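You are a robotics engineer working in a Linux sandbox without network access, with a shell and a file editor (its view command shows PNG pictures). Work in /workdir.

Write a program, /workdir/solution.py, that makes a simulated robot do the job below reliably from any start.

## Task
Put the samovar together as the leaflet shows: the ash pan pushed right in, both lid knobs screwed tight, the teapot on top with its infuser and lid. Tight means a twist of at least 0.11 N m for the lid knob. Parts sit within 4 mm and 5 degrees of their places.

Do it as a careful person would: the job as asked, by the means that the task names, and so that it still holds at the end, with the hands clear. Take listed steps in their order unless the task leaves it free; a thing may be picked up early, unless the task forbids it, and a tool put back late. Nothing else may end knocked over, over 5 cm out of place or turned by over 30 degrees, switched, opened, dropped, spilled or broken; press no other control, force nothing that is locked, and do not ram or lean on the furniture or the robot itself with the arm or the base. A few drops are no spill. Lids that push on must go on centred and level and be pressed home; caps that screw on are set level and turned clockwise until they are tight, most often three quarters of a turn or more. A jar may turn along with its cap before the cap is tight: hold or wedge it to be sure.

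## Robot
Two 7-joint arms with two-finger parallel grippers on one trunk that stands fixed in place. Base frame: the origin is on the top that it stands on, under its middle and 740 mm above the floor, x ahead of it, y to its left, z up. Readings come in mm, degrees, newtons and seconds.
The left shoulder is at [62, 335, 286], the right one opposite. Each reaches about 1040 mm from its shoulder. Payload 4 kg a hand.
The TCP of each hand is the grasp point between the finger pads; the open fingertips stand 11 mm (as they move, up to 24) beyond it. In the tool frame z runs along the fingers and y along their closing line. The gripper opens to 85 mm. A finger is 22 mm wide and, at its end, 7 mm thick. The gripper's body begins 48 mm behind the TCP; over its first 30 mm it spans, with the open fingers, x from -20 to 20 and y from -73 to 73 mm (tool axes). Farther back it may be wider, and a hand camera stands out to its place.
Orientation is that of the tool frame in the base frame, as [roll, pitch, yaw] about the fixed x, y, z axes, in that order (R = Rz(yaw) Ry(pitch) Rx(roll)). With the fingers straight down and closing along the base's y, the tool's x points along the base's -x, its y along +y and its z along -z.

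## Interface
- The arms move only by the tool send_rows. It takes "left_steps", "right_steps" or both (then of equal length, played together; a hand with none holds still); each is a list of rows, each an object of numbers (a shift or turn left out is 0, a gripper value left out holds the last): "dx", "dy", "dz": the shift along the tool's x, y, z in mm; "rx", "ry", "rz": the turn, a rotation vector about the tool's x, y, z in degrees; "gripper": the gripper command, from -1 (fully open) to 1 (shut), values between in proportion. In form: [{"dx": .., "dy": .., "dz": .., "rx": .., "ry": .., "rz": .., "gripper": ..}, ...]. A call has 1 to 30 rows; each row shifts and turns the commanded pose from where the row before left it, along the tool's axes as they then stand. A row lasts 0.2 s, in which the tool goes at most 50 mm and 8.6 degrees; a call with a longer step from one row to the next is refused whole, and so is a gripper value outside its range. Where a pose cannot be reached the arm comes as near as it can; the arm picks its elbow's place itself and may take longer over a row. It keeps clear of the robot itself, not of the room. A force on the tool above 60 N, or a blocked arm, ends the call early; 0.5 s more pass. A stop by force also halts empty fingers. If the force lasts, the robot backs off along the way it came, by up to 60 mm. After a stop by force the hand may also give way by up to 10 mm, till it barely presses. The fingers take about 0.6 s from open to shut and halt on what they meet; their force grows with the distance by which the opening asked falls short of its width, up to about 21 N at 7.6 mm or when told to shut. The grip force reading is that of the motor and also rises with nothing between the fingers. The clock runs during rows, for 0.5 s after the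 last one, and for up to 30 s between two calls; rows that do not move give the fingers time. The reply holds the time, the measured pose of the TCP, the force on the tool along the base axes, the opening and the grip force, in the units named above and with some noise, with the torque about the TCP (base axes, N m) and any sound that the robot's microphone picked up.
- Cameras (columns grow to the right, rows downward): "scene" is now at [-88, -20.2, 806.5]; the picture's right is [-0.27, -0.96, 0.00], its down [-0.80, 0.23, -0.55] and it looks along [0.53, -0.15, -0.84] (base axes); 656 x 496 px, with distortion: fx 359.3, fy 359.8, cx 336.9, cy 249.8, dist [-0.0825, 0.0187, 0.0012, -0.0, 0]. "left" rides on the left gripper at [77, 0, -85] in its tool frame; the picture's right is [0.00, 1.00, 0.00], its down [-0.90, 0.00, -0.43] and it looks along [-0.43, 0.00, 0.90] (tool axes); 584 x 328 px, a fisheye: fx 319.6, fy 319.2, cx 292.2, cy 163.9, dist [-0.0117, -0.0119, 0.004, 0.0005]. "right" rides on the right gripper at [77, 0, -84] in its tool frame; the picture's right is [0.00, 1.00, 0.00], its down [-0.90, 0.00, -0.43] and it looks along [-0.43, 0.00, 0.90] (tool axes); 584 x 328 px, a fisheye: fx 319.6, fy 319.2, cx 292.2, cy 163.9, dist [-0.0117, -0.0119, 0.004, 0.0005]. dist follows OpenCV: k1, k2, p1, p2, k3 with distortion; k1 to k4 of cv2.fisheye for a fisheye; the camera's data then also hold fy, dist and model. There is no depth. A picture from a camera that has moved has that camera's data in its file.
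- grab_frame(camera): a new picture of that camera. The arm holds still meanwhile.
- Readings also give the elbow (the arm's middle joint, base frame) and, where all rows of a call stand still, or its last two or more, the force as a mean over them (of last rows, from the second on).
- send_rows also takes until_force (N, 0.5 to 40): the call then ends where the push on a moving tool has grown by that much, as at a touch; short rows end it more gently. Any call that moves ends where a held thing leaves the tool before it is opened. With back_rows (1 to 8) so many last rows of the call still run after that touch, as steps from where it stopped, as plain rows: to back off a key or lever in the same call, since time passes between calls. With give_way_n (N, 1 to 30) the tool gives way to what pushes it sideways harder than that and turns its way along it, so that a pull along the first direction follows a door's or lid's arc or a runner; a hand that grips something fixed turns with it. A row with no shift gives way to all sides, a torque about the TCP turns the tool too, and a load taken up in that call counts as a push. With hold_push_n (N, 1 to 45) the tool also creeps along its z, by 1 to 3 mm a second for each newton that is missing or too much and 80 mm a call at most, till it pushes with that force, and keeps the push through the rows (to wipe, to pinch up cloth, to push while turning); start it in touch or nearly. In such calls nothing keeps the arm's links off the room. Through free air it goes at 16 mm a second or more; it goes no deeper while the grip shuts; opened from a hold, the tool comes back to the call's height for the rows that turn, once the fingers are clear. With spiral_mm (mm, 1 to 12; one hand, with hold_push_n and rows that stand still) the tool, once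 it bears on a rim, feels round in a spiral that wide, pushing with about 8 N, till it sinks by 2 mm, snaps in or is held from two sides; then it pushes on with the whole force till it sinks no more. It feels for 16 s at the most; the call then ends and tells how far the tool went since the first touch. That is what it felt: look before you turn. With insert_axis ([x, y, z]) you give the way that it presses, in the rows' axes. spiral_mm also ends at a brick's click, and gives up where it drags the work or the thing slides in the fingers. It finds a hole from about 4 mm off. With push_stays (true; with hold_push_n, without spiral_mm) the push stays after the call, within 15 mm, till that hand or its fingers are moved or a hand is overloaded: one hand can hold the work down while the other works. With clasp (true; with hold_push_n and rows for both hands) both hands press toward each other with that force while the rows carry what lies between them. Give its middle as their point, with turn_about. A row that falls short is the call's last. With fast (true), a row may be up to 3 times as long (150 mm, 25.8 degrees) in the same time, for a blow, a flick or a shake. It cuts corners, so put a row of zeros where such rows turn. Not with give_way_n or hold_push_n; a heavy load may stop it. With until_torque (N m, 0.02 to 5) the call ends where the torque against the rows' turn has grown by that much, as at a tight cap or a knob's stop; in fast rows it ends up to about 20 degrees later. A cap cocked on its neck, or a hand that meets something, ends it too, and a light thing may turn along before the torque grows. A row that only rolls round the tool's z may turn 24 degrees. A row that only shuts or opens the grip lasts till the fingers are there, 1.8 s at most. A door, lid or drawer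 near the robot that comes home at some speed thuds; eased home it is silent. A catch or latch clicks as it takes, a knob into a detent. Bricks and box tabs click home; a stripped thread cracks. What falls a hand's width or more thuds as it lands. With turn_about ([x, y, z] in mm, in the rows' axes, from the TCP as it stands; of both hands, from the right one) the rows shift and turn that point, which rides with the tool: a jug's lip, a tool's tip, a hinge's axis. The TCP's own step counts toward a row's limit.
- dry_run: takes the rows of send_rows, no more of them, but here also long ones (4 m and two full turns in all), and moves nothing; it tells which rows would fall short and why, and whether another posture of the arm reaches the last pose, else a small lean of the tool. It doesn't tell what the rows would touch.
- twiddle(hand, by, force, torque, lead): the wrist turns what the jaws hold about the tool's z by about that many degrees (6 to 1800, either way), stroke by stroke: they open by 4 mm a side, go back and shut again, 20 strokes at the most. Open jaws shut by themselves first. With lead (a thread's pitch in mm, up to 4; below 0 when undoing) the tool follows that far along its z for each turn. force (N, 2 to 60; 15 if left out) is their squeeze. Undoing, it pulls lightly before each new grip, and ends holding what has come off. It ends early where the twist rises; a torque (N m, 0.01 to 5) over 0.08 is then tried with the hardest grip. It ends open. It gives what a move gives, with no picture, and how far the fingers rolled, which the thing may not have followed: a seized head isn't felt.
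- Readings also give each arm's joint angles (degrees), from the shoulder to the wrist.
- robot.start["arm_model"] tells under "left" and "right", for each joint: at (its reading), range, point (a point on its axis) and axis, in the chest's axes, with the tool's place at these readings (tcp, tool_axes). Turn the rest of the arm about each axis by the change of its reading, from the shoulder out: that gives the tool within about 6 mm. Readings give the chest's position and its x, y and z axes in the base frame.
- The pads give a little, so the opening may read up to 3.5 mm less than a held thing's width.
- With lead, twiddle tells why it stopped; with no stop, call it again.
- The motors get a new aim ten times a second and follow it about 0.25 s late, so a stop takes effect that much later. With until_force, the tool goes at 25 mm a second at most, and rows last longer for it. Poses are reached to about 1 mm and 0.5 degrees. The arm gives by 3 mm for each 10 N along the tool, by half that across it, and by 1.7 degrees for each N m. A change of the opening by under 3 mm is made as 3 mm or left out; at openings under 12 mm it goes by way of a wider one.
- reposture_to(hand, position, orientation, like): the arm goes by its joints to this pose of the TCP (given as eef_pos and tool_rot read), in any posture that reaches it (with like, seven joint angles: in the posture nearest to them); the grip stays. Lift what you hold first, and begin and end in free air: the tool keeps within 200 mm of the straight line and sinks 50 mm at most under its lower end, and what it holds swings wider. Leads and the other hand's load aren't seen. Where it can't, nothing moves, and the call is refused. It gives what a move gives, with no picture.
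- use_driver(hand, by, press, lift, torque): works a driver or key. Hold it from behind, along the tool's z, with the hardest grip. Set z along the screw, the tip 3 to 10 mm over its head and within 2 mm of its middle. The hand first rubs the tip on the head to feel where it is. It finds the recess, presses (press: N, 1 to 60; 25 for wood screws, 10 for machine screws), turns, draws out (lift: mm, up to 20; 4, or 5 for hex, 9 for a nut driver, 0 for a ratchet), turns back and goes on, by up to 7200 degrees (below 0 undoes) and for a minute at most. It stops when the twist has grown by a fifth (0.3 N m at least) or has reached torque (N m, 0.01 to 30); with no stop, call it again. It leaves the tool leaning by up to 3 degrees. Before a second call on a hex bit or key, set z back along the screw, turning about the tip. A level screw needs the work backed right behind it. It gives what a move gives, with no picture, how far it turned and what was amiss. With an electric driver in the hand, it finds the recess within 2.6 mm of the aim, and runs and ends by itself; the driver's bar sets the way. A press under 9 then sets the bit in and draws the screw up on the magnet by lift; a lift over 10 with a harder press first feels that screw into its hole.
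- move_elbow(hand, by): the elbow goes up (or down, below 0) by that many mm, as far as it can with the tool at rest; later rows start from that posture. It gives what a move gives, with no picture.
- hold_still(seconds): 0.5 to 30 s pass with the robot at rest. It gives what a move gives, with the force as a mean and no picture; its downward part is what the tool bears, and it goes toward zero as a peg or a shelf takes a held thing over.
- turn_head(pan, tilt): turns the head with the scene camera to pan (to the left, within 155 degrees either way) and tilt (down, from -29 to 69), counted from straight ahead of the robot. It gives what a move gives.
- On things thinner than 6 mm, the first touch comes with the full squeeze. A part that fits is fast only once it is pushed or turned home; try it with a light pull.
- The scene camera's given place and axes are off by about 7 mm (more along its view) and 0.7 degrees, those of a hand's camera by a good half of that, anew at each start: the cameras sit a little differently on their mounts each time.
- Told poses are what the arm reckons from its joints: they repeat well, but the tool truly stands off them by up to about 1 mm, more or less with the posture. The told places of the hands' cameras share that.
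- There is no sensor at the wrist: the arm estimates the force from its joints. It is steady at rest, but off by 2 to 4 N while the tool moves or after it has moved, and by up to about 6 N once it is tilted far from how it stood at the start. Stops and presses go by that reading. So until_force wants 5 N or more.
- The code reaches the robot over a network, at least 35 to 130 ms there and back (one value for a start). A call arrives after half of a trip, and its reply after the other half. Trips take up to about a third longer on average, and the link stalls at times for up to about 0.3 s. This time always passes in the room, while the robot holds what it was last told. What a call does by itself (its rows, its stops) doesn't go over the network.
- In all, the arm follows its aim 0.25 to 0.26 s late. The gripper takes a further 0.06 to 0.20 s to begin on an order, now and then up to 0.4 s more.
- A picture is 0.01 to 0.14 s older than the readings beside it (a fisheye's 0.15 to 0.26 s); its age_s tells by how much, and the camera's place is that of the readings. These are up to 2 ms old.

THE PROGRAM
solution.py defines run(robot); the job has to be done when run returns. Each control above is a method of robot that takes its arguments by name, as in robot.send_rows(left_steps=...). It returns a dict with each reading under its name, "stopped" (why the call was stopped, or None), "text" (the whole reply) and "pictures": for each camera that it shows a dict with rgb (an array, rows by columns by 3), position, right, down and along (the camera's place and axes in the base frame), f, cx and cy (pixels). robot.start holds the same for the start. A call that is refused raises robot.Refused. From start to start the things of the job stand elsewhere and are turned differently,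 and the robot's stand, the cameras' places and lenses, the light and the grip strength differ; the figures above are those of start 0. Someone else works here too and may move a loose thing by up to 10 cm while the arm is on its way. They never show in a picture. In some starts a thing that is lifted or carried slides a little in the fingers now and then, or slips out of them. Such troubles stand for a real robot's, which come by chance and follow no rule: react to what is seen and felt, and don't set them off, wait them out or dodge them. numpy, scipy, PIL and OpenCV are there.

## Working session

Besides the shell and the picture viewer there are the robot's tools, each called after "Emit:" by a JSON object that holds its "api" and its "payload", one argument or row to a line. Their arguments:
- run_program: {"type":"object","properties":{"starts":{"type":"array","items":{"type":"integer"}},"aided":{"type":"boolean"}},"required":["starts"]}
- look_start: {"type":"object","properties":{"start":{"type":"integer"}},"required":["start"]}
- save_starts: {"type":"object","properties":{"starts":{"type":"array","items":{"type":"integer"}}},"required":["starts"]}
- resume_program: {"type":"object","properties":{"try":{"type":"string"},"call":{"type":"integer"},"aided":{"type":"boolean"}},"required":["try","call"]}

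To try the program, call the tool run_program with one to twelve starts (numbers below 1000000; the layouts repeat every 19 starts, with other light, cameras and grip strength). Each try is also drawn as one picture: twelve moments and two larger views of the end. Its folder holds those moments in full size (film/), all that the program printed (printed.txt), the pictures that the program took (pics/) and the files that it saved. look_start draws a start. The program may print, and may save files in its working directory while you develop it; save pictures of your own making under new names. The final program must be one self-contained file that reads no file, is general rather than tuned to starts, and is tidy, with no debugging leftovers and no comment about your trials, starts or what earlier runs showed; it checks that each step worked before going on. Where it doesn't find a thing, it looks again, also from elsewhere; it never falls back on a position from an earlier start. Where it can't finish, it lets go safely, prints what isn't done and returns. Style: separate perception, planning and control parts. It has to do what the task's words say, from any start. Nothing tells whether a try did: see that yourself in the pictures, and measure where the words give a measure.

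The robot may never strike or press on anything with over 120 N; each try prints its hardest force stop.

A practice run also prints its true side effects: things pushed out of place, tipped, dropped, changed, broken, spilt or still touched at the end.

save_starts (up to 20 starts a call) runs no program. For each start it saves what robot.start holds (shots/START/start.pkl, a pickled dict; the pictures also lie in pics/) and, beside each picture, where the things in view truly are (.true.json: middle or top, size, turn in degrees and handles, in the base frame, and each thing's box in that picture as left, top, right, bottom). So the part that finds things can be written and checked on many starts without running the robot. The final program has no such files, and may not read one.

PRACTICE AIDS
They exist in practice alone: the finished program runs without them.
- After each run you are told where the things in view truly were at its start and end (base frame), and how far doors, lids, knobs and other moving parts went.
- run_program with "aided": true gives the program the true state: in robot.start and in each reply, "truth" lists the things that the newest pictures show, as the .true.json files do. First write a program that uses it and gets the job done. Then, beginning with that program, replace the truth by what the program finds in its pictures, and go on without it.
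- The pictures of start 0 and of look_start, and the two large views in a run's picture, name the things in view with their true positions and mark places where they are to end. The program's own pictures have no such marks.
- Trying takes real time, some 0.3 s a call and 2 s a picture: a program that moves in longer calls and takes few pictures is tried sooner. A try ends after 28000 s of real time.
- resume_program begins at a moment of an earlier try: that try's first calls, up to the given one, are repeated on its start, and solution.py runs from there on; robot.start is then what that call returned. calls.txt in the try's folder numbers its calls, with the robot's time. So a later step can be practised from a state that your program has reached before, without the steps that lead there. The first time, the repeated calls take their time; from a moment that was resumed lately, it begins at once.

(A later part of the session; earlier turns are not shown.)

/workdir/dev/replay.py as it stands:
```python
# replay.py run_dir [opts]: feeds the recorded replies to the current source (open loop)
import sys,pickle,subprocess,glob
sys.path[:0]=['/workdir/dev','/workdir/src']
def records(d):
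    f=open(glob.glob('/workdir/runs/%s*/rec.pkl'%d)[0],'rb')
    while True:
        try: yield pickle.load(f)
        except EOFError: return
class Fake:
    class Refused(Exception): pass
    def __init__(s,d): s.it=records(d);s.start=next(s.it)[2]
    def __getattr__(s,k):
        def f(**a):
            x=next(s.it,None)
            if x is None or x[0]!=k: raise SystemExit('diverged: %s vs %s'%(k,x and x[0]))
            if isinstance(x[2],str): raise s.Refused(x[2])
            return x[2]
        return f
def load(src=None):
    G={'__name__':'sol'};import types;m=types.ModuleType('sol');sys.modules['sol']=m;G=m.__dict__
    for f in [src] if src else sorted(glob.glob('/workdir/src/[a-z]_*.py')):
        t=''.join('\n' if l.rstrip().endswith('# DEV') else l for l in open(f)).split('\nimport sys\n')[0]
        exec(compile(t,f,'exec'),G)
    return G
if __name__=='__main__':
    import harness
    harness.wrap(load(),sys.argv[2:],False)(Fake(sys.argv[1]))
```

```bash
cd /workdir; cat src/f_vision.py
```

```text
from e_camera import *  # DEV


class Faces:
    """Samples of one thing's surface that a picture should show, and the share of the thing that they are."""

    def __init__(self, picture, things, name):
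        shape, T = SHAPES[kind_of(name)], things[name]
        corners = picture.project(apply(T, shape.skin))
        low, high = corners.min(0) - 2, corners.max(0) + 2
        self.step = max(1.0, np.sqrt(np.prod(high - low) / 1000))
        pixels = np.mgrid[low[0]:high[0]:self.step, low[1]:high[1]:self.step].reshape(2, -1).T
        rays = picture.rays(pixels)
        depth, material, _ = shape.cast(apply(inverse(T), picture.eye), rays @ T[:3, :3])
        hit = np.flatnonzero(np.isfinite(depth))
        others = {each: pose for each, pose in things.items() if each != name}
        seen = hit[(cast_all(others, picture.eye, rays[hit])[0] > depth[hit] - 2) & picture.shows_at(pixels[hit], depth[hit])]
        self.points, self.pixels = picture.eye + rays[seen] * depth[seen, None], pixels[seen]
        self.material, self.share = material[seen], len(seen) / max(len(hit), 1)
        self.area = len(seen) * self.step ** 2


class Edges:
    """Samples of one thing's edges that a picture should show."""

    def __init__(self, picture, things, name, spacing=None):
        shape, T, eye = SHAPES[kind_of(name)], things[name], picture.eye
        size = picture.pixel_size(apply(T, shape.centre))
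        points, tangents = shape.edges(apply(inverse(T), eye), size * (spacing or np.clip(shape.radius / size / 20, 1.5, 4)))
        points, tangents = apply(T, points), tangents @ T[:3, :3].T
        sides = np.cross(unit(points - eye), tangents)
        keep = picture.shows(points) & (np.linalg.norm(sides, axis=1) > 0.3)
        points, tangents, sides = points[keep], tangents[keep], unit(sides[keep])
        rays = unit(np.vstack([unit(points - eye) + way * sides for way in (-3e-4, 3e-4)]))
        depth, material, normal, _ = (np.array(np.split(each, 2)) for each in cast_all(things, eye, rays))
        depth = depth - np.linalg.norm(points - eye, axis=1)
        sharp = (np.abs(depth[0] - depth[1]) > 3) | (material[0] != material[1])
        keep = (depth.max(0) > -1.5) & (np.abs(depth.min(0)) < 5) & (sharp | (np.sum(normal[0] * normal[1], 1) < 0.7))
        self.materials, self.worth = material[:, keep], np.where(sharp, CONTRAST[material[0], material[1]], 0.15)[keep]
        self.lay(picture, points[keep], tangents[keep])

    def lay(self, picture, points, tangents):
        """Finds where the samples lie in the picture and how they run there."""
        self.picture, self.points, self.pixels = picture, points, picture.project(points)
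        sides = unit(np.cross(points - picture.eye, tangents))
        self.along = unit(picture.project(points + 0.01 * tangents) - self.pixels)
        across = (picture.project(points + 0.01 * sides) - self.pixels) / 0.01
        across -= self.along * np.sum(across * self.along, 1, keepdims=True)
        self.across, self.slopes = unit(across), sides * np.linalg.norm(across, axis=1, keepdims=True)
        self.direction = np.round(np.arctan2(across[:, 1], across[:, 0]) * 6 / np.pi).astype(int) % 6

    def matches(self, reach):
        """Where steps in colour lie across each sample, in pixels, and how much each looks like that edge."""
        picture, s = self.picture, np.arange(-reach - 1.5, reach + 1.51, 0.5)
        line = self.pixels[:, None] + self.across[:, None] * s[:, None]
        lines = np.array([sample(picture.light, line + k * self.along[:, None]) for k in (-1, 0, 1)])
        light = lines.mean(0)
        step = np.linalg.norm(light[:, 2:] - light[:, :-2], axis=2)
        slant = np.linalg.norm(lines[2] - lines[0], axis=2)[:, 3:-3] / 2
        before, peak, after = step[:, 1:-3], step[:, 2:-2], step[:, 3:-1]
        strength = (peak - slant) / (light[:, 3:-3].mean(2) + 0.005) ** 0.55
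        shown = picture.shows_at(line[:, 3:-3], np.linalg.norm(self.points - picture.eye, axis=1)[:, None])
        strength *= (peak >= before) & (peak > after) & shown
        tint = sample(picture.tints, line)
        colours = suits(tint[:, :-6], self.materials[0, :, None]) + suits(tint[:, 6:], self.materials[1, :, None])
        offsets = s[3:-3] + np.clip(0.25 * (before - after) / np.minimum(before - 2 * peak + after, -1e-9), -0.3, 0.3)
        return offsets, np.clip((strength - 0.03) / 0.2, 0, 2) ** 0.7 * (0.3 + 0.35 * colours)

    def rates(self, pivot):
        """How many pixels the samples move for each shift and turn of the pivot's frame."""
        turning = np.radians(np.cross(self.points - pivot[:3, 3], self.slopes))
        return np.hstack([self.slopes @ pivot[:3, :3], turning @ pivot[:3, :3]])


class PadEdges(Edges):
    """Samples of the edges of the finger pads, as the hand's own camera sees them."""

    def __init__(self, picture):
        lines = PAD_LINES + (0, picture.opening / 2, finger_tip(picture.opening))
        lines = apply(picture.tool, np.vstack([lines, lines * (1, -1, 1)]))
        points, tangents = along_lines(lines, 1.0)
        self.materials, self.worth = np.full((2, len(points)), ANY), np.ones(len(points))
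        self.lay(picture.unmasked(), points, tangents)


@dataclass
class Group:
    """Things that move as one, and how far they may be off in shifts and turns of the pivot's frame."""
    names: list
    pivot: np.ndarray
    freedom: tuple
    focus: float = np.inf  # edges farther than this from the pivot count little


def screw(x):
    return pose(x[:3], Rotation.from_rotvec(x[3:], degrees=True).as_matrix())


def adjust(pictures, things, groups, reaches=(5, 2.5), mount=np.zeros(6)):
    """Moves the first group, and the others within it, till their edges lie on those in the pictures.

    Given a freedom, the camera's mount moves too.
    """
    spread, start, whole = np.concatenate([*(group.freedom for group in groups), mount]) + 1e-4, things, groups[0]
    x, mounted = np.zeros(len(spread)), [picture.T for picture in pictures]
    for reach in reaches:
        rows = []
        for picture, name in itertools.product(pictures, whole.names):
            edges = Edges(picture, things, name)
            J = np.hstack([*(edges.rates(group.pivot) * (name in group.names) for group in groups), -edges.rates(picture.T)])
            found, strength = edges.matches(reach)
            near = np.exp(-np.sum((edges.points - whole.pivot[:3, 3]) ** 2, 1) / whole.focus ** 2)
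            rows.append((J, found + (J @ x)[:, None], strength, edges.worth * (0.05 + near)))
        for picture in (picture for picture in pictures if mount.any() and picture.tool is not None):
            edges = PadEdges(picture)
            J = np.hstack([np.zeros((len(edges.points), len(x) - 6)), -edges.rates(picture.T)])
            found, strength = edges.matches(min(reach, 3))
            found, strength = (np.pad(each, ((0, 0), (0, rows[0][1].shape[1] - strength.shape[1]))) for each in
                               np.broadcast_arrays(found, strength))
            rows.append((J, found + (J @ x)[:, None], strength, edges.worth))
        J, offsets, strengths, worth = map(np.concatenate, zip(*rows))
        for width in np.geomspace(reach * 0.7, 0.6, 10):
            odds = strengths * np.exp(-0.5 * ((offsets - (J @ x)[:, None]) / width) ** 2)
            odds *= (worth / (odds.sum(1) + 0.15))[:, None]
            x = np.linalg.solve(J.T @ (J * odds.sum(1)[:, None]) + np.diag(spread ** -2.0), J.T @ np.sum(odds * offsets, 1))
        things = dict(start)
        for group, motion in reversed(list(zip(groups, x.reshape(-1, 6)))):
            things.update({name: group.pivot @ screw(motion) @ inverse(group.pivot) @ things[name] for name in group.names})
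        for picture, T in zip(pictures, mounted):
            picture.T = T @ screw(x[-6:])
    return things


@dataclass
class Verdict:
    """How much of a thing is in view, and how well its edges and colours agree with the picture."""
    share: float
    edges: float
    colours: float
    area: float = 1e-3  # in pixels

    @property
    def quality(self):
        return self.edges * self.colours

    @property
    def tinged(self):
        """The verdict on a part that lies on the samovar, and so mirrors its copper."""
        return replace(self, colours=self.colours ** 0.3)

    @property
    def refuted(self):
        """Colours count for little where little shows, as that lies in the shade or the glow of what hides the rest."""
        return self.edges * self.colours ** min(1, self.share / 0.6) < 0.35

    @property
    def found(self):
        return self.share > 0.35 and self.quality > 0.5 + 0.15 * (1 - self.share)


def pan_is_flipped(picture, things):
    """Whether a picture shows the pan's plain bottom where its shaded hollow should be, or the other way round."""
    T, eye = things["pan"], picture.eye
    facing = unit(eye - apply(T, (0, 30, 10))) @ T[:3, 2]
    grid = np.mgrid[-17:18, 12:52, 1:2].reshape(3, -1).T
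    points = apply(T, grid * (1, 1, 20.8 if facing > 0 else 0.3))
    seen = picture.shows(points) & (cast_all(things, eye, unit(points - eye))[0] > np.linalg.norm(points - eye, axis=1) - 2)
    if seen.mean() < 0.5 or abs(facing) < 0.3 or picture.pixel_size(T[:3, 3]) > 0.8:
        return False
    shade = np.log(sample(cv2.GaussianBlur(picture.rgb.mean(2), (0, 0), 1), picture.project(points[seen])) + 0.02)
    unevenness = np.std(shade - grid[seen] @ np.linalg.lstsq(grid[seen], shade, rcond=None)[0])
    return unevenness < 0.08 if facing > 0 else unevenness > 0.17


def judge(picture, things, name):
    faces, edges = Faces(picture, things, name), Edges(picture, things, name)
    if len(faces.points) < 10 or len(edges.points) < 10:
        return Verdict(0.0, 0.0, 0.0)
    offsets, strengths = edges.matches(2.0)
    support = np.minimum(2 * strengths, 1) * np.exp(-0.5 * (offsets / 1.2) ** 2)
    colours = suits(sample(picture.tints, faces.pixels), faces.material)
    if name == "pan" and pan_is_flipped(picture, things):
        colours = 0.6 * colours
    return Verdict(faces.share, np.average(support.max(1), weights=edges.worth), colours.mean(), faces.area)


def judge_together(picture, things, names):
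    verdicts = np.array([astuple(judge(picture, things, name)) for name in names])
    alone = {name: things[name] for name in names}
    whole = sum(Faces(picture.unmasked(), alone, name).area for name in names)
    area = verdicts[:, 3]
    return Verdict(area.sum() / (whole + 1), *np.average(verdicts[:, 1:3], 0, area), area.sum())


def best_fit(pictures, things, name, trials, enough=1.0):
    """Fits a thing from several starts, each with a handicap, a pose and a group; returns the best merit and its pose."""
    best = -1.0, None
    for handicap, T, group in trials:
        if best[0] < enough - handicap:
            fitted = adjust(pictures, {**things, name: T}, [group], (7, 3, 2))
            verdicts = [judge(picture, fitted, name) for picture in pictures]
            merit = np.average([each.quality for each in verdicts], weights=[each.share + 1e-3 for each in verdicts]) - handicap
            best = max(best, (merit, fitted[name]), key=first)
    return best


def edge_maps(picture):
    """For each of six directions and each pixel, what speaks for an edge."""
    smooth = cv2.GaussianBlur(picture.rgb, (0, 0), 0.7)
    dx, dy = (cv2.Sobel(smooth, -1, *way, scale=1 / 8) / (smooth.mean(2, keepdims=True) + 0.2) for way in ((1, 0), (0, 1)))
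    steps = [np.abs(dx * np.cos(a) + dy * np.sin(a)).max(2) for a in np.arange(6, dtype=np.float32) * np.pi / 6]
    return np.array([cv2.GaussianBlur(np.clip(18 * (step - across) - 0.2, 0, 1.3), (0, 0), 0.8) - 0.25
                     for step, across in zip(steps, steps[3:] + steps[:3])])


def shift_to_pads(pictures):
    """The shift of a hand's camera, in its own frame, with which the pads are where its pictures show them."""
    picture, edges = pictures[0], PadEdges(pictures[0])
    maps = np.sum([edge_maps(each) for each in pictures], 0)
    shifts = np.mgrid[-10:10.1:0.8, -10:10.1:0.8, -15:15.1:1.5].reshape(3, -1).T
    pixels = picture.project(edges.points - (shifts @ picture.T[:3, :3].T)[:, None])
    scores = sum(sample(maps[i], pixels[:, edges.direction == i]).sum(1) for i in range(6))
    return pose(shifts[scores.argmax()])


SEEDS = dict(boiler=2, lid=2, infuser=8, knob=5, handle=5)


class Evidence:
    """For each pixel, what speaks for each material and for edges of six directions, beyond the things known."""

    def __init__(self, picture, world):
        self.picture = picture
        self.likely = np.array([likelihood(picture.tints, material) for material in range(ANY)])
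        self.known = np.logaddexp(self.likely[TABLE], -2.5)
        T, half = world.table
        top = apply(T, np.mgrid[-1:1:40j, -1:1:40j, 0:1].reshape(3, -1).T * [*(half - 8), 0])
        self.clear = picture.open & picture.silhouette([top])
        self.steps, self.stack = edge_maps(picture), None
        for name, T in in_sight(world.things):
            self.explain(name, T)

    def explain(self, name, T):
        covered = self.picture.outline_of(SHAPES[kind_of(name)], T, 1)
        if name == "block":
            self.known[covered] = np.logaddexp(self.likely[WOOD][covered], -2.5)
            self.steps[:, covered] *= 0.5
        else:
            self.clear &= ~covered
        self.stack = None

    def set_against(self, things):
        """Takes these things as the backdrop before which a part may show."""
        picture, (rows, columns) = self.picture, np.indices(self.clear.shape).reshape(2, -1)
        depth, material, _, owner = cast_all(things, picture.eye, picture.rays(np.c_[columns, rows].astype(float)))
        depth, material, owner = (each.reshape(self.clear.shape) for each in (depth, np.minimum(material, HOLLOW), owner))
        self.known = np.logaddexp(np.take_along_axis(self.likely, material[None], 0)[0], -2.5)
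        self.steps[:, ndimage.morphological_gradient(depth + 100 * material, 5) > 15] = 0
        self.clear, self.stack = self.clear | picture.open & (owner != ""), None

    def at(self, channels, pixels):
        if self.stack is None:
            self.stack = np.concatenate([np.clip((self.likely - self.known) / 2, -1, 1), self.steps]) * self.clear
            self.stack[[STEEL, CREAM]] = 0
            self.stack[:, [0, -1]] = self.stack[:, :, [0, -1]] = 0
        height, width = self.clear.shape
        columns, rows = (np.clip(pixels[..., i] + 0.5, 0, end - 1).astype(np.int32) for i, end in enumerate((width, height)))
        return self.stack.ravel()[(channels * height + rows) * width + columns]

    def samples(self, things):
        """Points on the faces and edges of these things, what should show there, and how much that counts."""
        picture, samples = self.picture.unmasked(), []
        for name in things:
            faces = Faces(picture, things, name)
            edges, plain = Edges(picture, things, name, 1.5 * faces.step), faces.material < ANY
            samples += [(faces.points[plain], faces.material[plain], np.full(plain.sum(), faces.step ** 2)),
                        (edges.points, ANY + edges.direction, 5 * edges.worth * faces.step)]
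        return map(np.concatenate, zip(*samples))

    def outskirts(self, samovar):
        """The score of what stands out from the boiler's round body."""
        points, channels, weights = self.samples(samovar)
        beyond = np.linalg.norm((points - samovar["boiler"][:3, 3])[:, :2], axis=1) > 76
        return self.at(channels, self.picture.project(points)) @ (weights * beyond)

    def slide_group(self, things, step, count):
        """The best of the shifts of these things that lie on a level grid, after its score."""
        picture, (points, channels, weights) = self.picture, self.samples(things)
        offsets = step * np.mgrid[-count:count + 1, -count:count + 1].reshape(2, -1).T
        pixels = picture.project(points)
        rates = np.array([(picture.project(points + axis) - pixels).ravel() for axis in (X, Y)])
        scores = self.at(channels, pixels + (offsets @ rates).reshape(len(offsets), -1, 2)) @ weights
        return scores.max(), np.append(offsets[scores.argmax()], 0)

    def slide(self, kind, T, step, count):
        """The best of the poses that lie on a level grid about T, after its score."""
        score, offset = self.slide_group({kind: T}, step, count)
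        return score, moved(T, offset)

    def best_near(self, kind, rest, spot):
        """The best pose of a part that rests in that way near a spot on its floor, after its score."""
        shape, size, upright = SHAPES[kind], self.picture.pixel_size(spot), rest[0] % 180 == rest[1] % 180 == 0
        period = 360 if not upright else 0 if REPEATS[kind] == ROUND else 360 / REPEATS[kind]
        span = 0.6 * shape.radius + 6
        step, bulky = max(1.3 * size, span / 10), upright and kind in ("boiler", "lid", "teapot")
        rounds = [(np.arange(0, period, 60 if bulky else 20), step, int(span / step) + 1), ([-7, 0, 7], step / 2.5, 4)]
        rounds += [(np.arange(0, period, 10), step / 6, 1)] * bulky + [([-3, 0, 3], step / 6, 3)]
        score, T = 0.0, resting(kind, rest, spot[0], spot[1], 0, spot[2])
        for yaws, step, count in rounds:
            about = pose(T[:3, 3] if bulky else apply(T, shape.centre))
            tries = [self.slide(kind, about @ turn(Z, yaw) @ inverse(about) @ T, step, count) for yaw in (yaws if period else [0])]
            score, T = max(tries, key=first)
            if score < 0:
                break
        return score, T

    def grounded(self, kind, T, floor):
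        """The pose moved along the line of sight till the part touches that floor."""
        ray = apply(T, SHAPES[kind].centre) - self.picture.eye
        return moved(T, ray * (floor - apply(T, SHAPES[kind].hull)[:, 2].min()) / ray[2])

    def tip_to_fit(self, kind, T, floor):
        """Tips a part this way and that for as long as its score grows; returns the score and the pose."""
        best, centre, size = (-np.inf, T), pose(SHAPES[kind].centre), self.picture.pixel_size(T[:3, 3])
        for angle in (12, 12, 8, 8, 5, 3):
            tipped = [best[1] @ centre @ turn(axis, sense * angle) @ inverse(centre) for axis in (X, Y, Z) for sense in (1, -1)]
            best = max([best] + [self.slide(kind, self.grounded(kind, each, floor), size, 4) for each in tipped], key=first)
        return best

    def seeds(self, kind, world):
        """Spots on the table or the block where the part's colours gather."""
        shape, (T, half), cell = SHAPES[kind], world.table, 4.0
        grid = apply(T, np.mgrid[-half[0]:half[0]:cell, -half[1]:half[1]:cell, 0:1].transpose(1, 2, 3, 0)[:, :, 0])
        grid[..., 2] = world.floor(grid)
        pixels = self.picture.project(grid + shape.centre[2] * Z)
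        signs = np.maximum(0, np.max([self.at(material, pixels) for material in SIGNS[kind]], 0))
        busy = np.maximum(0, np.max([self.at(ANY + direction, pixels) for direction in range(6)], 0))
        signs, busy = (ndimage.gaussian_filter(each, shape.radius / cell / 3.5) for each in (signs, busy))
        signs *= np.minimum(1, 12 * busy)
        peaks = (signs == ndimage.maximum_filter(signs, int(1.5 * shape.radius / cell) | 1)) & (signs > 0.05)
        return grid[peaks][np.argsort(-signs[peaks])]


def best_facing(evidences, world, boiler):
    """The boiler's pose, turned so that its tap and its plinth are where the pictures show them."""
    def score(T):
        return sum(each.outskirts(world.samovar(T)) * each.picture.pixel_size(T[:3, 3]) for each in evidences)

    return max((boiler @ turn(Z, yaw) for yaw in range(0, 360, 4)), key=score)


def turned_to_studs(pictures, lid):
    """The lid's pose, turned so that its studs are where the pictures show brass with edges on the smooth copper."""
    poses, scores = [lid @ turn(Z, yaw) for yaw in sorted(range(-90, 90, 2), key=abs)], 0.0
    marks = [(x + r * np.cos(a), r * np.sin(a), z) for x in (-STUD, STUD) for r, z in ((4.5, 14), (4.5, 20), (1, 26))
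             for a in np.radians(range(0, 360, 45))]
    points = np.array([apply(T, marks) for T in poses])
    for picture in pictures:
        busy = cv2.GaussianBlur(edge_maps(picture).max(0) + 0.25, (0, 0), 2 / picture.pixel_size(lid[:3, 3]))
        brass = np.clip((likelihood(picture.tints, BRASS) - likelihood(picture.tints, COPPER)) / 2 + 0.3, 0, 1)
        scores += (sample(np.float32(busy * brass), picture.project(points)) * picture.shows(points)).mean(1)
    return poses[scores.argmax()]


def level_group(world, name, slack=8.0, yaw=10.0):
    """A thing on its own, free to shift and turn on its floor."""
    return Group([name], pose(world.middle(name)), (slack, slack, 0, 0, 0, yaw))


def resting_poses(evidence, world, name, spot, rests):
    """Yields the poses that fit best for a thing that rests near a spot in one of these ways."""
    kind, picture = kind_of(name), evidence.picture
    for rest, floor in itertools.product(rests, world.floors_about(spot, 20)):
        score, T = evidence.best_near(kind, rest, picture.on_level(picture.project(spot), floor))
        about = pose(apply(T, SHAPES[kind].centre * Z))
        for flip in FLIPS.get(kind, [0]) if score > 0 else []:
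            there = world.changed(**{name: about @ turn(Z, flip) @ inverse(about) @ T})
            fitted = adjust([picture], there.things, [level_group(there, name)], (4, 2))[name]
            yield turned_to_studs([picture], fitted) if kind == "lid" else fitted


def leaning_poses(evidence, world, name, spot):
    """Yields the poses that fit best for a part that lies anyhow near a spot."""
    kind = kind_of(name)
    rough = sorted((evidence.best_near(kind, rest, spot) for rest in RESTS[kind] + all_rests(kind)), key=first)[-6:]
    for _, T in sorted((evidence.tip_to_fit(kind, T, spot[2]) for score, T in rough if score > 0), key=first)[-3:]:
        there = world.changed(**{name: T})
        yield adjust([evidence.picture], there.things, [Group([name], pose(there.middle(name)), (3, 3, 0.5, 4, 4, 4))], (5, 3, 2))[name]


def poses_on_samovar(picture, world, kind):
    """Yields the rough poses that fit best for a part that lies on the boiler or in it."""
    evidence, others = Evidence(picture, world), world.samovar()
    evidence.set_against(others)
    for rest, floor in itertools.product(RESTS[kind], [BOILER_TOP] + [MOAT[2]] * ("lid" not in (kind, *others))):
        spots = [apply(others["boiler"] @ turn(Z, angle), (46, 0, floor)) for angle in range(0, 360, 30)]
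        for _, T in sorted((evidence.best_near(kind, rest, spot) for spot in spots), key=first)[-2:]:
            for each in T, evidence.tip_to_fit(kind, T, floor)[1]:
                if world.room(apply(each, SHAPES[kind].skin), 0.0) > -14:
                    yield each


def discover(picture, world, names, fallen=()):
    """Looks all over the table for these things, and returns the poses of those that it finds."""
    evidence, found, world = Evidence(picture, world), {}, world.changed()

    def appraise(name, poses, handicap=0.0):
        for T in poses:
            verdict = judge(picture, {**world.things, name: T}, name)
            verdict.edges -= handicap
            if verdict.found and world.has_place(name, T):
                yield verdict.quality, T

    def candidates(name):
        kind, offers = kind_of(name), []
        spots = evidence.seeds(kind, world)[:SEEDS.get(kind, 3)]
        for spot in spots:
            offers += appraise(name, resting_poses(evidence, world, name, spot, RESTS[kind][:None if kind in (*fallen, "knob") else 1]))
        for spot in spots[:2] if kind in fallen and kind in GRIPS and picture.camera != "scene" else ():
            if all(quality < 0.72 for quality, _ in offers):
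                offers += appraise(name, leaning_poses(evidence, world, name, spot), 0.08)
        return [(evidence.slide(kind, T, 0.0, 0)[0] * quality ** 2, name, T) for quality, T in offers]

    for batch in (["boiler"], ["lid", "block", "teapot"], ["ring", "potlid", "pan", "insert"], ["infuser", "knob", "handle"]):
        for _ in range(2):
            wanted = {kind_of(name): name for name in reversed(names) if kind_of(name) in batch and name not in found}
            offers = sorted((offer for name in wanted.values() for offer in candidates(name)), key=first, reverse=True)
            for _, name, T in offers:
                if name not in found and world.has_place(name, T):
                    found[name] = world.things[name] = T
                    evidence.explain(name, T)
            if not offers:
                break
    return found


def find_leaflet(pictures, world):
    """Where the leaflet's rows of drawings match best: how many of the twelve do, and its pose."""
    panels = np.array([(x, y, 0) for y in (220, 131, 40) for x in (-147, -49, 49, 147)])
    hues = np.array([1, 1, 1, 1, 1, 1, 1, 1, -1, -1, 1, 1])
    marks = apply(LEAFLET_FACE, panels[:, None] + [(-8, -8, 0), (8, -8, 0), (0, 8, 0), (-44, 0, 0), (44, 0, 0)])
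    layers = []
    for picture in pictures:
        shown = picture.open & ~np.any([picture.outline_of(SHAPES[kind_of(name)], T, 2) for name, T in in_sight(world.things)
                                        if name != "leaflet"], 0)
        layers.append(np.dstack([picture.tints[..., 0], suits(picture.tints, CREAM), shown]).astype(np.float32))

    def match(spots, R):
        scores = []
        for picture, layer in zip(pictures, layers):
            red, paper, shown = np.moveaxis(sample(layer, picture.project(spots[:, None, None] + marks @ R.T)), -1, 0)
            ink = np.clip(hues * (red[..., :3].mean(-1) - red[..., 3:].mean(-1)) / (0.09 + 0.04 * hues), 0, 1)
            facing = (picture.eye - spots - R @ LEAFLET_FACE[:3, 3]) @ R @ LEAFLET_FACE[:3, 2] > 30
            scores.append((1.5 * ink * paper[..., 3:].min(-1) - 0.5) * shown.min(-1) * facing[:, None])
        total = np.sum(scores, (0, 2))
        return total.max(), np.max(scores, 0)[total.argmax()].sum(), pose(spots[total.argmax()], R)

    T, half = world.table
    back = np.mgrid[100 - half[0]:half[0] - 100:16, 0:half[1] - 60:16, 0:1].reshape(3, -1).T
    best = max((match(apply(T, back * side), T[:3, :3] @ rotation(Z, 90 - 90 * side + yaw))
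                for side in (1, -1) for yaw in range(-42, 43, 6)), key=first)[2]
    near = np.mgrid[-20:21:4, -20:21:4, 0:1].reshape(3, -1).T + best[:3, 3]
    return max((match(near, best[:3, :3] @ rotation(Z, yaw)) for yaw in range(-6, 7)), key=first)[1:]
```

```bash
cd /workdir; cat dev/rp.py dev/vt.py dev/harness.py dev/l dev/log; W=220 dev/log 036_start246 265 310
```

```text
# helpers to rebuild pictures of a recorded run: R=Run('019'); w=R.watcher(n); p=R.pic(n,w)
import sys;sys.path[:0]=['/workdir/dev','/workdir/src']
from vt import *
from i_job import *
from replay import records
import glob,re
from harness import NAMES as TN
class Run:
    def __init__(s,d):
        s.d=glob.glob('/workdir/runs/%s*'%d)[0];s.L=list(records(d));s.rig=Rig(type('R',(),{'start':s.L[0][2]}))
    def state(s,n):
        k=max(k for k in (int(re.findall(r'state(\d+)',f)[0]) for f in glob.glob(s.d+'/state*.pkl')) if k<=n)
        return pickle.load(open(s.d+'/state%d.pkl'%k,'rb'))
    def watcher(s,n):
        d=s.state(n)[0];w=Watcher();w.__dict__.update(d,world=World(**d['world']));return w
    def at(s,n):
        s.rig.reading=[r for k,a,r in s.L[:n+1] if not isinstance(r,str) and 'left_eef_pos' in r][-1];return s.rig
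    def pic(s,n,w):
        k,a,r=s.L[n];return w.picture(a['camera'],r['pictures'][a['camera']],s.at(n).bodies())
    def truth(s,n,name): return [t for t in s.L[n][2]['truth'] if TN.get(t['name'])==name]
    def frames(s,cam=None): return [i for i,(k,a,r) in enumerate(s.L) if k=='grab_frame' and cam in(None,a['camera'])]
    def cases(s,kind=None):
        f=open(s.d+'/cases.pkl','rb')
        while True:
            try: k,ns,a,d=pickle.load(f)
            except EOFError: return
            if kind in(None,k): yield k,ns,a,d
    def case(s,c):
        k,ns,a,d=copy.deepcopy(c);w=Watcher();w.__dict__.update({x:y for x,y in d.items() if y is not None},world=World(**d['world']))
        return w,[s.pic(n,w) for n in ns],a
def vec(T): return np.r_[T[:3,3],rotvec(T[:3,:3])]
def raw(R,n,sc=1): k,a,r=R.L[n];return cv2.resize(r['pictures'][a['camera']]['rgb'][...,::-1].copy(),None,fx=sc,fy=sc)
# vision test helpers
from tw import *
from f_vision import *
import warnings;warnings.simplefilter('ignore')
np.set_printoptions(suppress=True,linewidth=200,precision=2)
tabs=pickle.load(open('/workdir/dev/tables.pkl','rb'))
def start(s): return pickle.load(open(f'/workdir/shots/{s}/start.pkl','rb'))
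def masked(cam,data,A,q,op,tool=None,mount=np.eye(4)):
    p=Picture(cam,data,mount)
    for h in HANDS:
        b=A[h].balls(q[h],op[h])
        if h==cam:
            p.hide_balls(b[:14]);p.range[p.outline_of(fingers_shape(op[h]),tool if tool is not None else A[h].tool_pose(q[h]),5)]=0
        else: p.hide_balls(b)
    return p
def start_pic(s,cam):
    st=start(s);A=arms_of(st)
    return masked(cam,st['pictures'][cam],A,{h:np.array(st[h+'_joint angles']) for h in HANDS},{h:85. for h in HANDS})
def overlay(p,things,names=None,sc=2,col=(0,255,0)):
    im=cv2.resize((255*p.rgb[...,::-1]**.8).astype(np.uint8),None,fx=sc,fy=sc,interpolation=cv2.INTER_CUBIC)
    im[cv2.resize(p.open.astype(np.uint8),None,fx=sc,fy=sc,interpolation=0)==0,0]=120
    for n in names or things:
        if n in('mast','wall','head'): continue
        e=Edges(p,things,n)
        for u,w in zip((e.pixels+.5)*sc-.5,e.worth): cv2.circle(im,(int(u[0]*16),int(u[1]*16)),10,col if w>.2 else (255,0,255),-1,cv2.LINE_AA,4)
    return im
def crop(p,things,n,S=300,txt=''):
    sh=SHAPES[kind_of(n)];T=things[n];e=Edges(p,things,n)
    P=p.project(apply(T,sh.hull));c=(P.max(0)+P.min(0))/2;h=(P.max(0)-P.min(0)).max()*.6+4;sc=S/2/h
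    M=np.array([[sc,0,S/2-sc*c[0]],[0,sc,S/2-sc*c[1]]])
    im=cv2.warpAffine((255*p.rgb[...,::-1]**.7).astype(np.uint8),M,(S,S),flags=cv2.INTER_CUBIC)
    for u,w in zip(e.pixels@M[:,:2].T+M[:,2],e.worth): cv2.circle(im,(int(u[0]*16),int(u[1]*16)),13,(0,255,0) if w>.2 else (255,0,255),-1,cv2.LINE_AA,4)
    for i,t in enumerate(txt.split('\n')): cv2.putText(im,t,(3,13+14*i),0,.45,(0,0,0),3);cv2.putText(im,t,(3,13+14*i),0,.45,(0,255,255),1)
    return im
def sheet(ims,cols,out='/tmp/m.png'):
    H=max(i.shape[0] for i in ims);W=max(i.shape[1] for i in ims)
    ims=[cv2.copyMakeBorder(i,0,H-i.shape[0],0,W-i.shape[1],0) for i in ims];ims=ims+[ims[0]*0]*(-len(ims)%cols)
    cv2.imwrite(out,np.vstack([np.hstack(ims[i:i+cols]) for i in range(0,len(ims),cols)]))
# tracing + recording of all robot replies (for offline replay)
import pickle,time,json,warnings,numpy as np,traceback,sys,zlib
np.set_printoptions(suppress=True,linewidth=220,precision=2)
NAMES={'samovar boiler':'boiler','ash pan':'pan','tap handle':'handle','charcoal insert':'insert','boiler lid':'lid','teapot ring':'ring','enamel teapot':'teapot','tea infuser':'infuser','teapot lid':'potlid','lid knob':'knob','small parts block':'block','samovar leaflet':'leaflet'}
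class Rec:
    def __init__(s,robot,record):
        s.r=robot;s.start=robot.start;s.Refused=robot.Refused;s.f=open('rec.pkl','wb') if record else None;s.n=0;s.truth=robot.start.get('truth');s.put(('start',{},robot.start))
    def put(s,x):
        if s.f: pickle.dump(x,s.f);s.f.flush()
    def __getattr__(s,k):
        def f(**a):
            s.n+=1
            try: r=getattr(s.r,k)(**a)
            except s.Refused as e: s.put((k,a,str(e)));raise
            s.put((k,a,r))
            if k=='grab_frame': s.truth=r.get('truth')
            return r
        return f
def wrap(G,opts,record=True):
    g=type('G',(),{})();g.__dict__=G;run0=G['run'];S={}
    out=open('trace.txt','w') if record else sys.stdout
    def P(*a): print('[%d t%.0f c%.0f]'%(S['rec'].n,S['job'].rig.reading['time_s'],time.process_time()-S['c0']),*a,flush=True,file=out)
    def both(t):
        P(t)
        if record: print(S['rec'].n,t.replace('Trouble: ','').replace('stopped ','')[:52],flush=True)
    G['print']=both
    def after(cls,name,fn):
        f=getattr(cls,name)
        def w(self,*a,**k):
            r=f(self,*a,**k)
            try: fn(self,r,*a,**k)
            except Exception: traceback.print_exc(file=sys.stdout)
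            return r
        setattr(cls,name,w)
    def before(cls,name,fn):
        f=getattr(cls,name)
        def w(self,*a,**k):
            fn(self,*a,**k);return f(self,*a,**k)
        setattr(cls,name,w)
    def vec(T): return np.r_[T[:3,3],g.rotvec(T[:3,:3])]
    def tr(name,T=None):
        t=S['rec'].truth;w=S['job'].world
        if not t or (T is None and name not in w.things): return ''
        T=w.things[name] if T is None else T;k=g.kind_of(name);c=g.apply(T,g.SHAPES[k].centre)
        L=[x for x in t if NAMES.get(x['name'])==k]
        if not L: return ''
        x=min(L,key=lambda x:np.linalg.norm(c-x['centre']))
        return '<%s est-true %s yaw %s tilt %.1f/%s>'%(name,(c-x['centre']).round(1),'%.1f'%g.wrap(g.heading(T[:3,0])-x['yaw'],360/g.REPEATS[k]) if g.REPEATS[k]<24 else '-',g.angle_between(T[:3,2],g.Z),x['tilt'])
    G['P'],G['tr'],G['S']=P,tr,S
    before(g.Job,'__init__',lambda j,r:S.update(job=j))
    def mv(rig,r,hand,aim,control,args):
        T=rig.tool(hand);rd=rig.reading;guard='until_force' in args or 'until_torque' in args
        q=np.array(args['like']) if 'like' in args else None
        if r or guard or rd.get('heard') or (q is not None and np.abs(rig.posture(hand)-q).max()>8):
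            P('   ',control[:4],hand,'at',T[:3,3].round(1),'err',(T[:3,3]-aim[:3,3]).round(1),'F',rig.force(hand),'op',rig.opening(hand),rd.get('heard') or '',(r or '')[:70],'' if q is None else (q.round(),rig.posture(hand).round()))
    after(g.Rig,'move',mv)
    after(g.Rig,'twiddle',lambda rig,r,hand,**k:P('    twiddle',rig.tool(hand)[:3,3],rig.posture(hand).round(),{k:v for k,v in rig.reading.items() if not k.startswith(('left','right','chest','text','pictures','truth','head '))}))
    W=g.Watcher
    after(W,'read_room',lambda w,r,p:P('room',w.world.table[1]*2,'drawings %.1f'%w.drawings,w.world.things['leaflet'][:2,3].round(),tr('leaflet'),tr('boiler')))
    after(W,'calibrate_hand',lambda w,r,p:P('mount',p[0].camera,vec(w.mounts[p[0].camera]),[round(g.judge(x,w.world.things,'boiler').quality,2) for x in p],tr('boiler')))
    after(W,'calibrate_head',lambda w,r,p:P('mount scene',vec(w.mounts['scene'])))
    def rv0(w,p,*a): S['old']=dict(w.world.things)
    def rv(w,r,p,*a):
        ch=['%s %s'%(n,'new' if n not in S['old'] else '%.0f'%np.linalg.norm(g.apply(S['old'][n],g.SHAPES[g.kind_of(n)].centre)-w.world.middle(n))) for n,T in w.world.things.items() if n not in S['old'] or np.linalg.norm(g.apply(S['old'][n],g.SHAPES[g.kind_of(n)].centre)-w.world.middle(n))>6]
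        if ch or w.missing(): P('  review',p.camera,'changed',ch,'missing',w.missing())
    before(W,'review',rv0);after(W,'review',rv)
    def qs(w,ps,n): return ' '.join('%.2f/%.2f/%.2f'%(v.share,v.edges,v.colours) for v in (g.judge(p,w.world.things,n) for p in ps))
    after(W,'measure',lambda w,r,ps,n:n in w.world.fitted or P('  measure',n,w.world.middle(n).round(1),qs(w,ps,n),tr(n)))
    def ins(w,r,ps,seat):
        n=seat.name;goal=w.world.goal(seat);T=g.nearest_alike(g.kind_of(n),w.world.things[n],goal)
        P('  inspect',n,r,'off',vec(g.inverse(goal)@T),qs(w,ps,n),tr(n))
    after(W,'inspect',ins)
    def fs0(w,*a,**k): S['b']=w.world.things['boiler']
    before(W,'follow_samovar',fs0)
    after(W,'follow_samovar',lambda w,r,p,f=None:P("  samovar moved",vec(g.inverse(S['b'])@w.world.things['boiler'])[[0,1,5]],qs(w,[p],'lid' if 'lid' in w.world.fitted else 'boiler'),tr('boiler'),tr('lid') if 'lid' in w.world.fitted else ''))
    def inf(w,r,p,n,tool,held):
        if r is None: P('  in fingers',n,'unseen',tr(n));return
        l=S['job'].load;s=g.shift(z=15);v=g.judge(p,{**w.world.things,n:tool@r},n)
        P('  in fingers',n,vec(g.inverse(s)@r@g.inverse(l.taken)@s),'%.2f/%.2f/%.2f'%(v.share,v.edges,v.colours),'op',S['job'].rig.opening(S['job'].hand),tr(n,tool@l.taken))
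    after(W,'in_fingers',inf)
    before(g.Job,'take',lambda j,t:P('TAKE',t.name,t.hand,'seat' if t.seated else 'table %s'%t.place.T[:2,3].round(),'lean',t.grip.lean,'w',t.grip.width,'cost %.0f'%t.cost,t.pick.q.round(),t.place.q.round()))
    before(g.Job,'look_at',lambda j,p,*a:P('LOOK AT',p))
    after(g.Job,'insert',lambda j,r,seat,T:P('  inserted',seat.name,'short %.1f'%(j.rig.tool(j.hand)[2,3]-T[2,3])))
    after(g.Job,'push_pan',lambda j,r,seat,T:P('  pan short %.1f'%((j.tool_for(j.world.goal(seat))-j.rig.tool(j.hand))[:3,3]@j.world.goal(seat)[:3,1])))
    before(g.Job,'shunt',lambda j,h,st,c:P('SHUNT',h,vec(g.inverse(c[0])@c[-1])))
    def dump(j,seat):
        P('STATE',seat.name);w=j.watcher;pickle.dump((dict(w.__dict__,world=w.world.__dict__),j.planner.parks,j.hand,j.done),open('state%d.pkl'%S['rec'].n,'wb'))
    before(g.Job,'advance',dump)
    def restore(path):
        def survey(j):
            d,j.planner.parks,j.hand,*x=pickle.load(open(path,'rb'));j.watcher.__dict__.update(d,world=g.World(**d['world']));j.done=set(x[0] if x else j.world.fitted);j.world.fitted=set(j.world.fitted)
            for n,T in j.world.things.items(): j.world.things[n]=g.pose(T[:3,3],g.Rotation.from_matrix(T[:3,:3]).as_matrix())
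        g.Job.survey=survey
    G['restore']=restore
    after(W,'sight_samovar',lambda w,r,p:P('  sight samovar',p.camera,r,qs(w,[p],'lid' if 'lid' in w.world.fitted else 'boiler'),tr('boiler')))
    def case(kind):
        def f(w,ps,*a):
            if record: pickle.dump((kind,[p.n for p in (ps if isinstance(ps,list) else [ps])],a,dict(w.__dict__,world=dict(w.world.__dict__),spots=None,searched=None)),S.setdefault('cases',None) or S.__setitem__('cases',open('cases.pkl','wb')) or S['cases']);S['cases'].flush()
        before(W,kind,f)
    for k in ('in_fingers','measure','follow_samovar','review','sight_samovar'): case(k)
    after(W,'picture',lambda w,r,*a:setattr(r,'n',S['rec'].n))
    def run(robot):
        warnings.simplefilter('ignore');S['c0']=time.process_time();S['rec']=Rec(robot,record);t0=time.time()
        for o in opts: exec(open(o).read() if o.endswith('.py') else o,G)
        try: run0(S['rec'])
        except Exception: traceback.print_exc(file=sys.stdout)
        both('END real %.0f s'%(time.time()-t0))
    return run
#!/bin/bash
# short trace
/workdir/dev/log $1 $2 $3 | grep -v "\] send\|STATE\|\] repo.*(array\|changed \[\] missing\|samovar moved" | sed 's/ t[0-9]*\]/]/; s/np.float..//g; s/ yaw - / /; s/None //; s/-0\. /0 /g; s/\. / /g; s/\.\]/]/g' | cut -c1-${W:-140}
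#!/bin/bash
# log RUN [from to]: condensed trace
f=$(ls -d /workdir/runs/$1*| head -1)/trace.txt; [ -f $f ] || f=${f%trace.txt}printed.txt
awk -v a=${2:-0} -v b=${3:-99999} '{ if (match($0,/^\[[0-9]+/)) n=substr($0,2,RLENGTH-1)+0; if (n>=a && n<=b) print }' $f | sed 's/stopped in row \([0-9]*\) ([a-z]* hand): the force on the tool changed.*/STOP/; s/  */ /g; s/est-true //; s/\[ /[/g; s/ \]/]/g; s/ c[0-9]*\]/]/' | cut -c1-${W:-190}
[267 t454] in fingers knob 1 [-0. 0.02 0.48 0. 0. 0.] 0.88/0.85/0.78 op 21.6 <knob 1 [0.2 -0.8 0.6] yaw - tilt 0.1/0>
[267 t454] samovar moved [0.63 -0.55 -0.39] 0.83/0.88/0.95 <boiler [0.9 -0. -0.] yaw -0.6 tilt 0.0/0> <lid est-true [0. -0. 0.] yaw -0.1 tilt 0.0/0>
[270 t459] send left at [244.2 132.2 231.8] err [0.2 0.2 -0.4] F [0.2 -0.4 1.] op 21.6 
[271 t459] in fingers knob 1 [-0. 0.05 0.24 0. 0. -0.] 0.88/0.78/0.74 op 21.6 <knob 1 [-0.7 0.2 0.] yaw - tilt 0.1/0>
[271 t459] samovar moved [-0.18 0.73 0.52] 0.85/0.83/0.94 <boiler [0.5 0.1 -0.] yaw -0.1 tilt 0.0/0> <lid est-true [-0.7 0.4 0.] yaw 0.6 tilt 0.0/0>
[272 t460] send left at [243.4 131.9 229.1] err [-0.3 0. -0.1] F [0.3 -0.8 0.2] op 21.6 
[273 t463] send left at [243.5 131.7 217.5] err [-0.2 -0.2 6.2] F [1.3 -0.9 0.3] op 21.6 STOP
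[273 t463] inserted knob 1 short 3.3
[274 t526] twiddle [241.8 132.5 215.6] [21. 2. -26. 123. 1. 54. 150.] {'stopped': None, 'time_s': 526.3, 'fingers rolled': 1020.0, 'strokes': 6}
[275 t562] twiddle [241.1 145.7 216.2] [22. 1. -22. 124. -0. 55. -10.] {'stopped': 'the twist at the wrist rose to the torque asked for', 'time_s': 562.5, 'fingers rolled': 188.0, 'strokes': 4}
[284 t574] Trouble: the samovar is not where it was
[285 t578] send left at [244. 133.5 360.1] err [0.8 1.5 0.1] F [0.1 -0.1 -1.9] op 36.0 
[287 t582] sight samovar scene True 0.92/0.84/0.93 <boiler [1.3 0. -0.] yaw 0.0 tilt 0.0/0>
[287 t582] LOOK AT [310.47 163.29 209.94]
[290 t592] sight samovar left True 0.94/0.77/0.85 <boiler [1.3 1.3 -0.] yaw 0.0 tilt 0.0/0>
[290 t592] STATE knob 1
[290 t592] LOOK AT [267.63 122.96 181.91]
[291 t598] repo left at [267.8 123. 281.5] err [0.2 0. -0.4] F [1. 0.2 0.5] op 36.0 (array([45., 0., 0., 111., 0., 68., 90.]), array([36., 0., -8., 111., 0., 68., 90.]))
[294 t604] samovar moved [-0.53 0.1 0.43] 0.89/0.66/0.82 <boiler [1.1 0.7 -0.] yaw 0.5 tilt 0.0/0> <lid est-true [0.3 0.2 0.] yaw 23.6 tilt 0.0/0>
[294 t604] Trouble: the knob 1 is not at its seat
[294 t604] STATE knob 1
[295 t604] review scene changed [] missing ['knob 1']
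[295 t604] LOOK AT [185. 80. 12.]
[297 t608] review left changed [] missing ['knob 1']
[297 t608] LOOK AT [430. 45. 12.]
[299 t612] review left changed [] missing ['knob 1']
[299 t612] LOOK AT [185. 395. 12.]
[302 t620] review left changed [] missing ['knob 1']
[302 t620] LOOK AT [605. 115. 12.]
[306 t631] review left changed [] missing ['knob 1']
[306 t631] LOOK AT [185. -200. 12.]
[308 t635] review left changed [] missing ['knob 1']
[308 t635] LOOK AT [360. 500. 12.]
```

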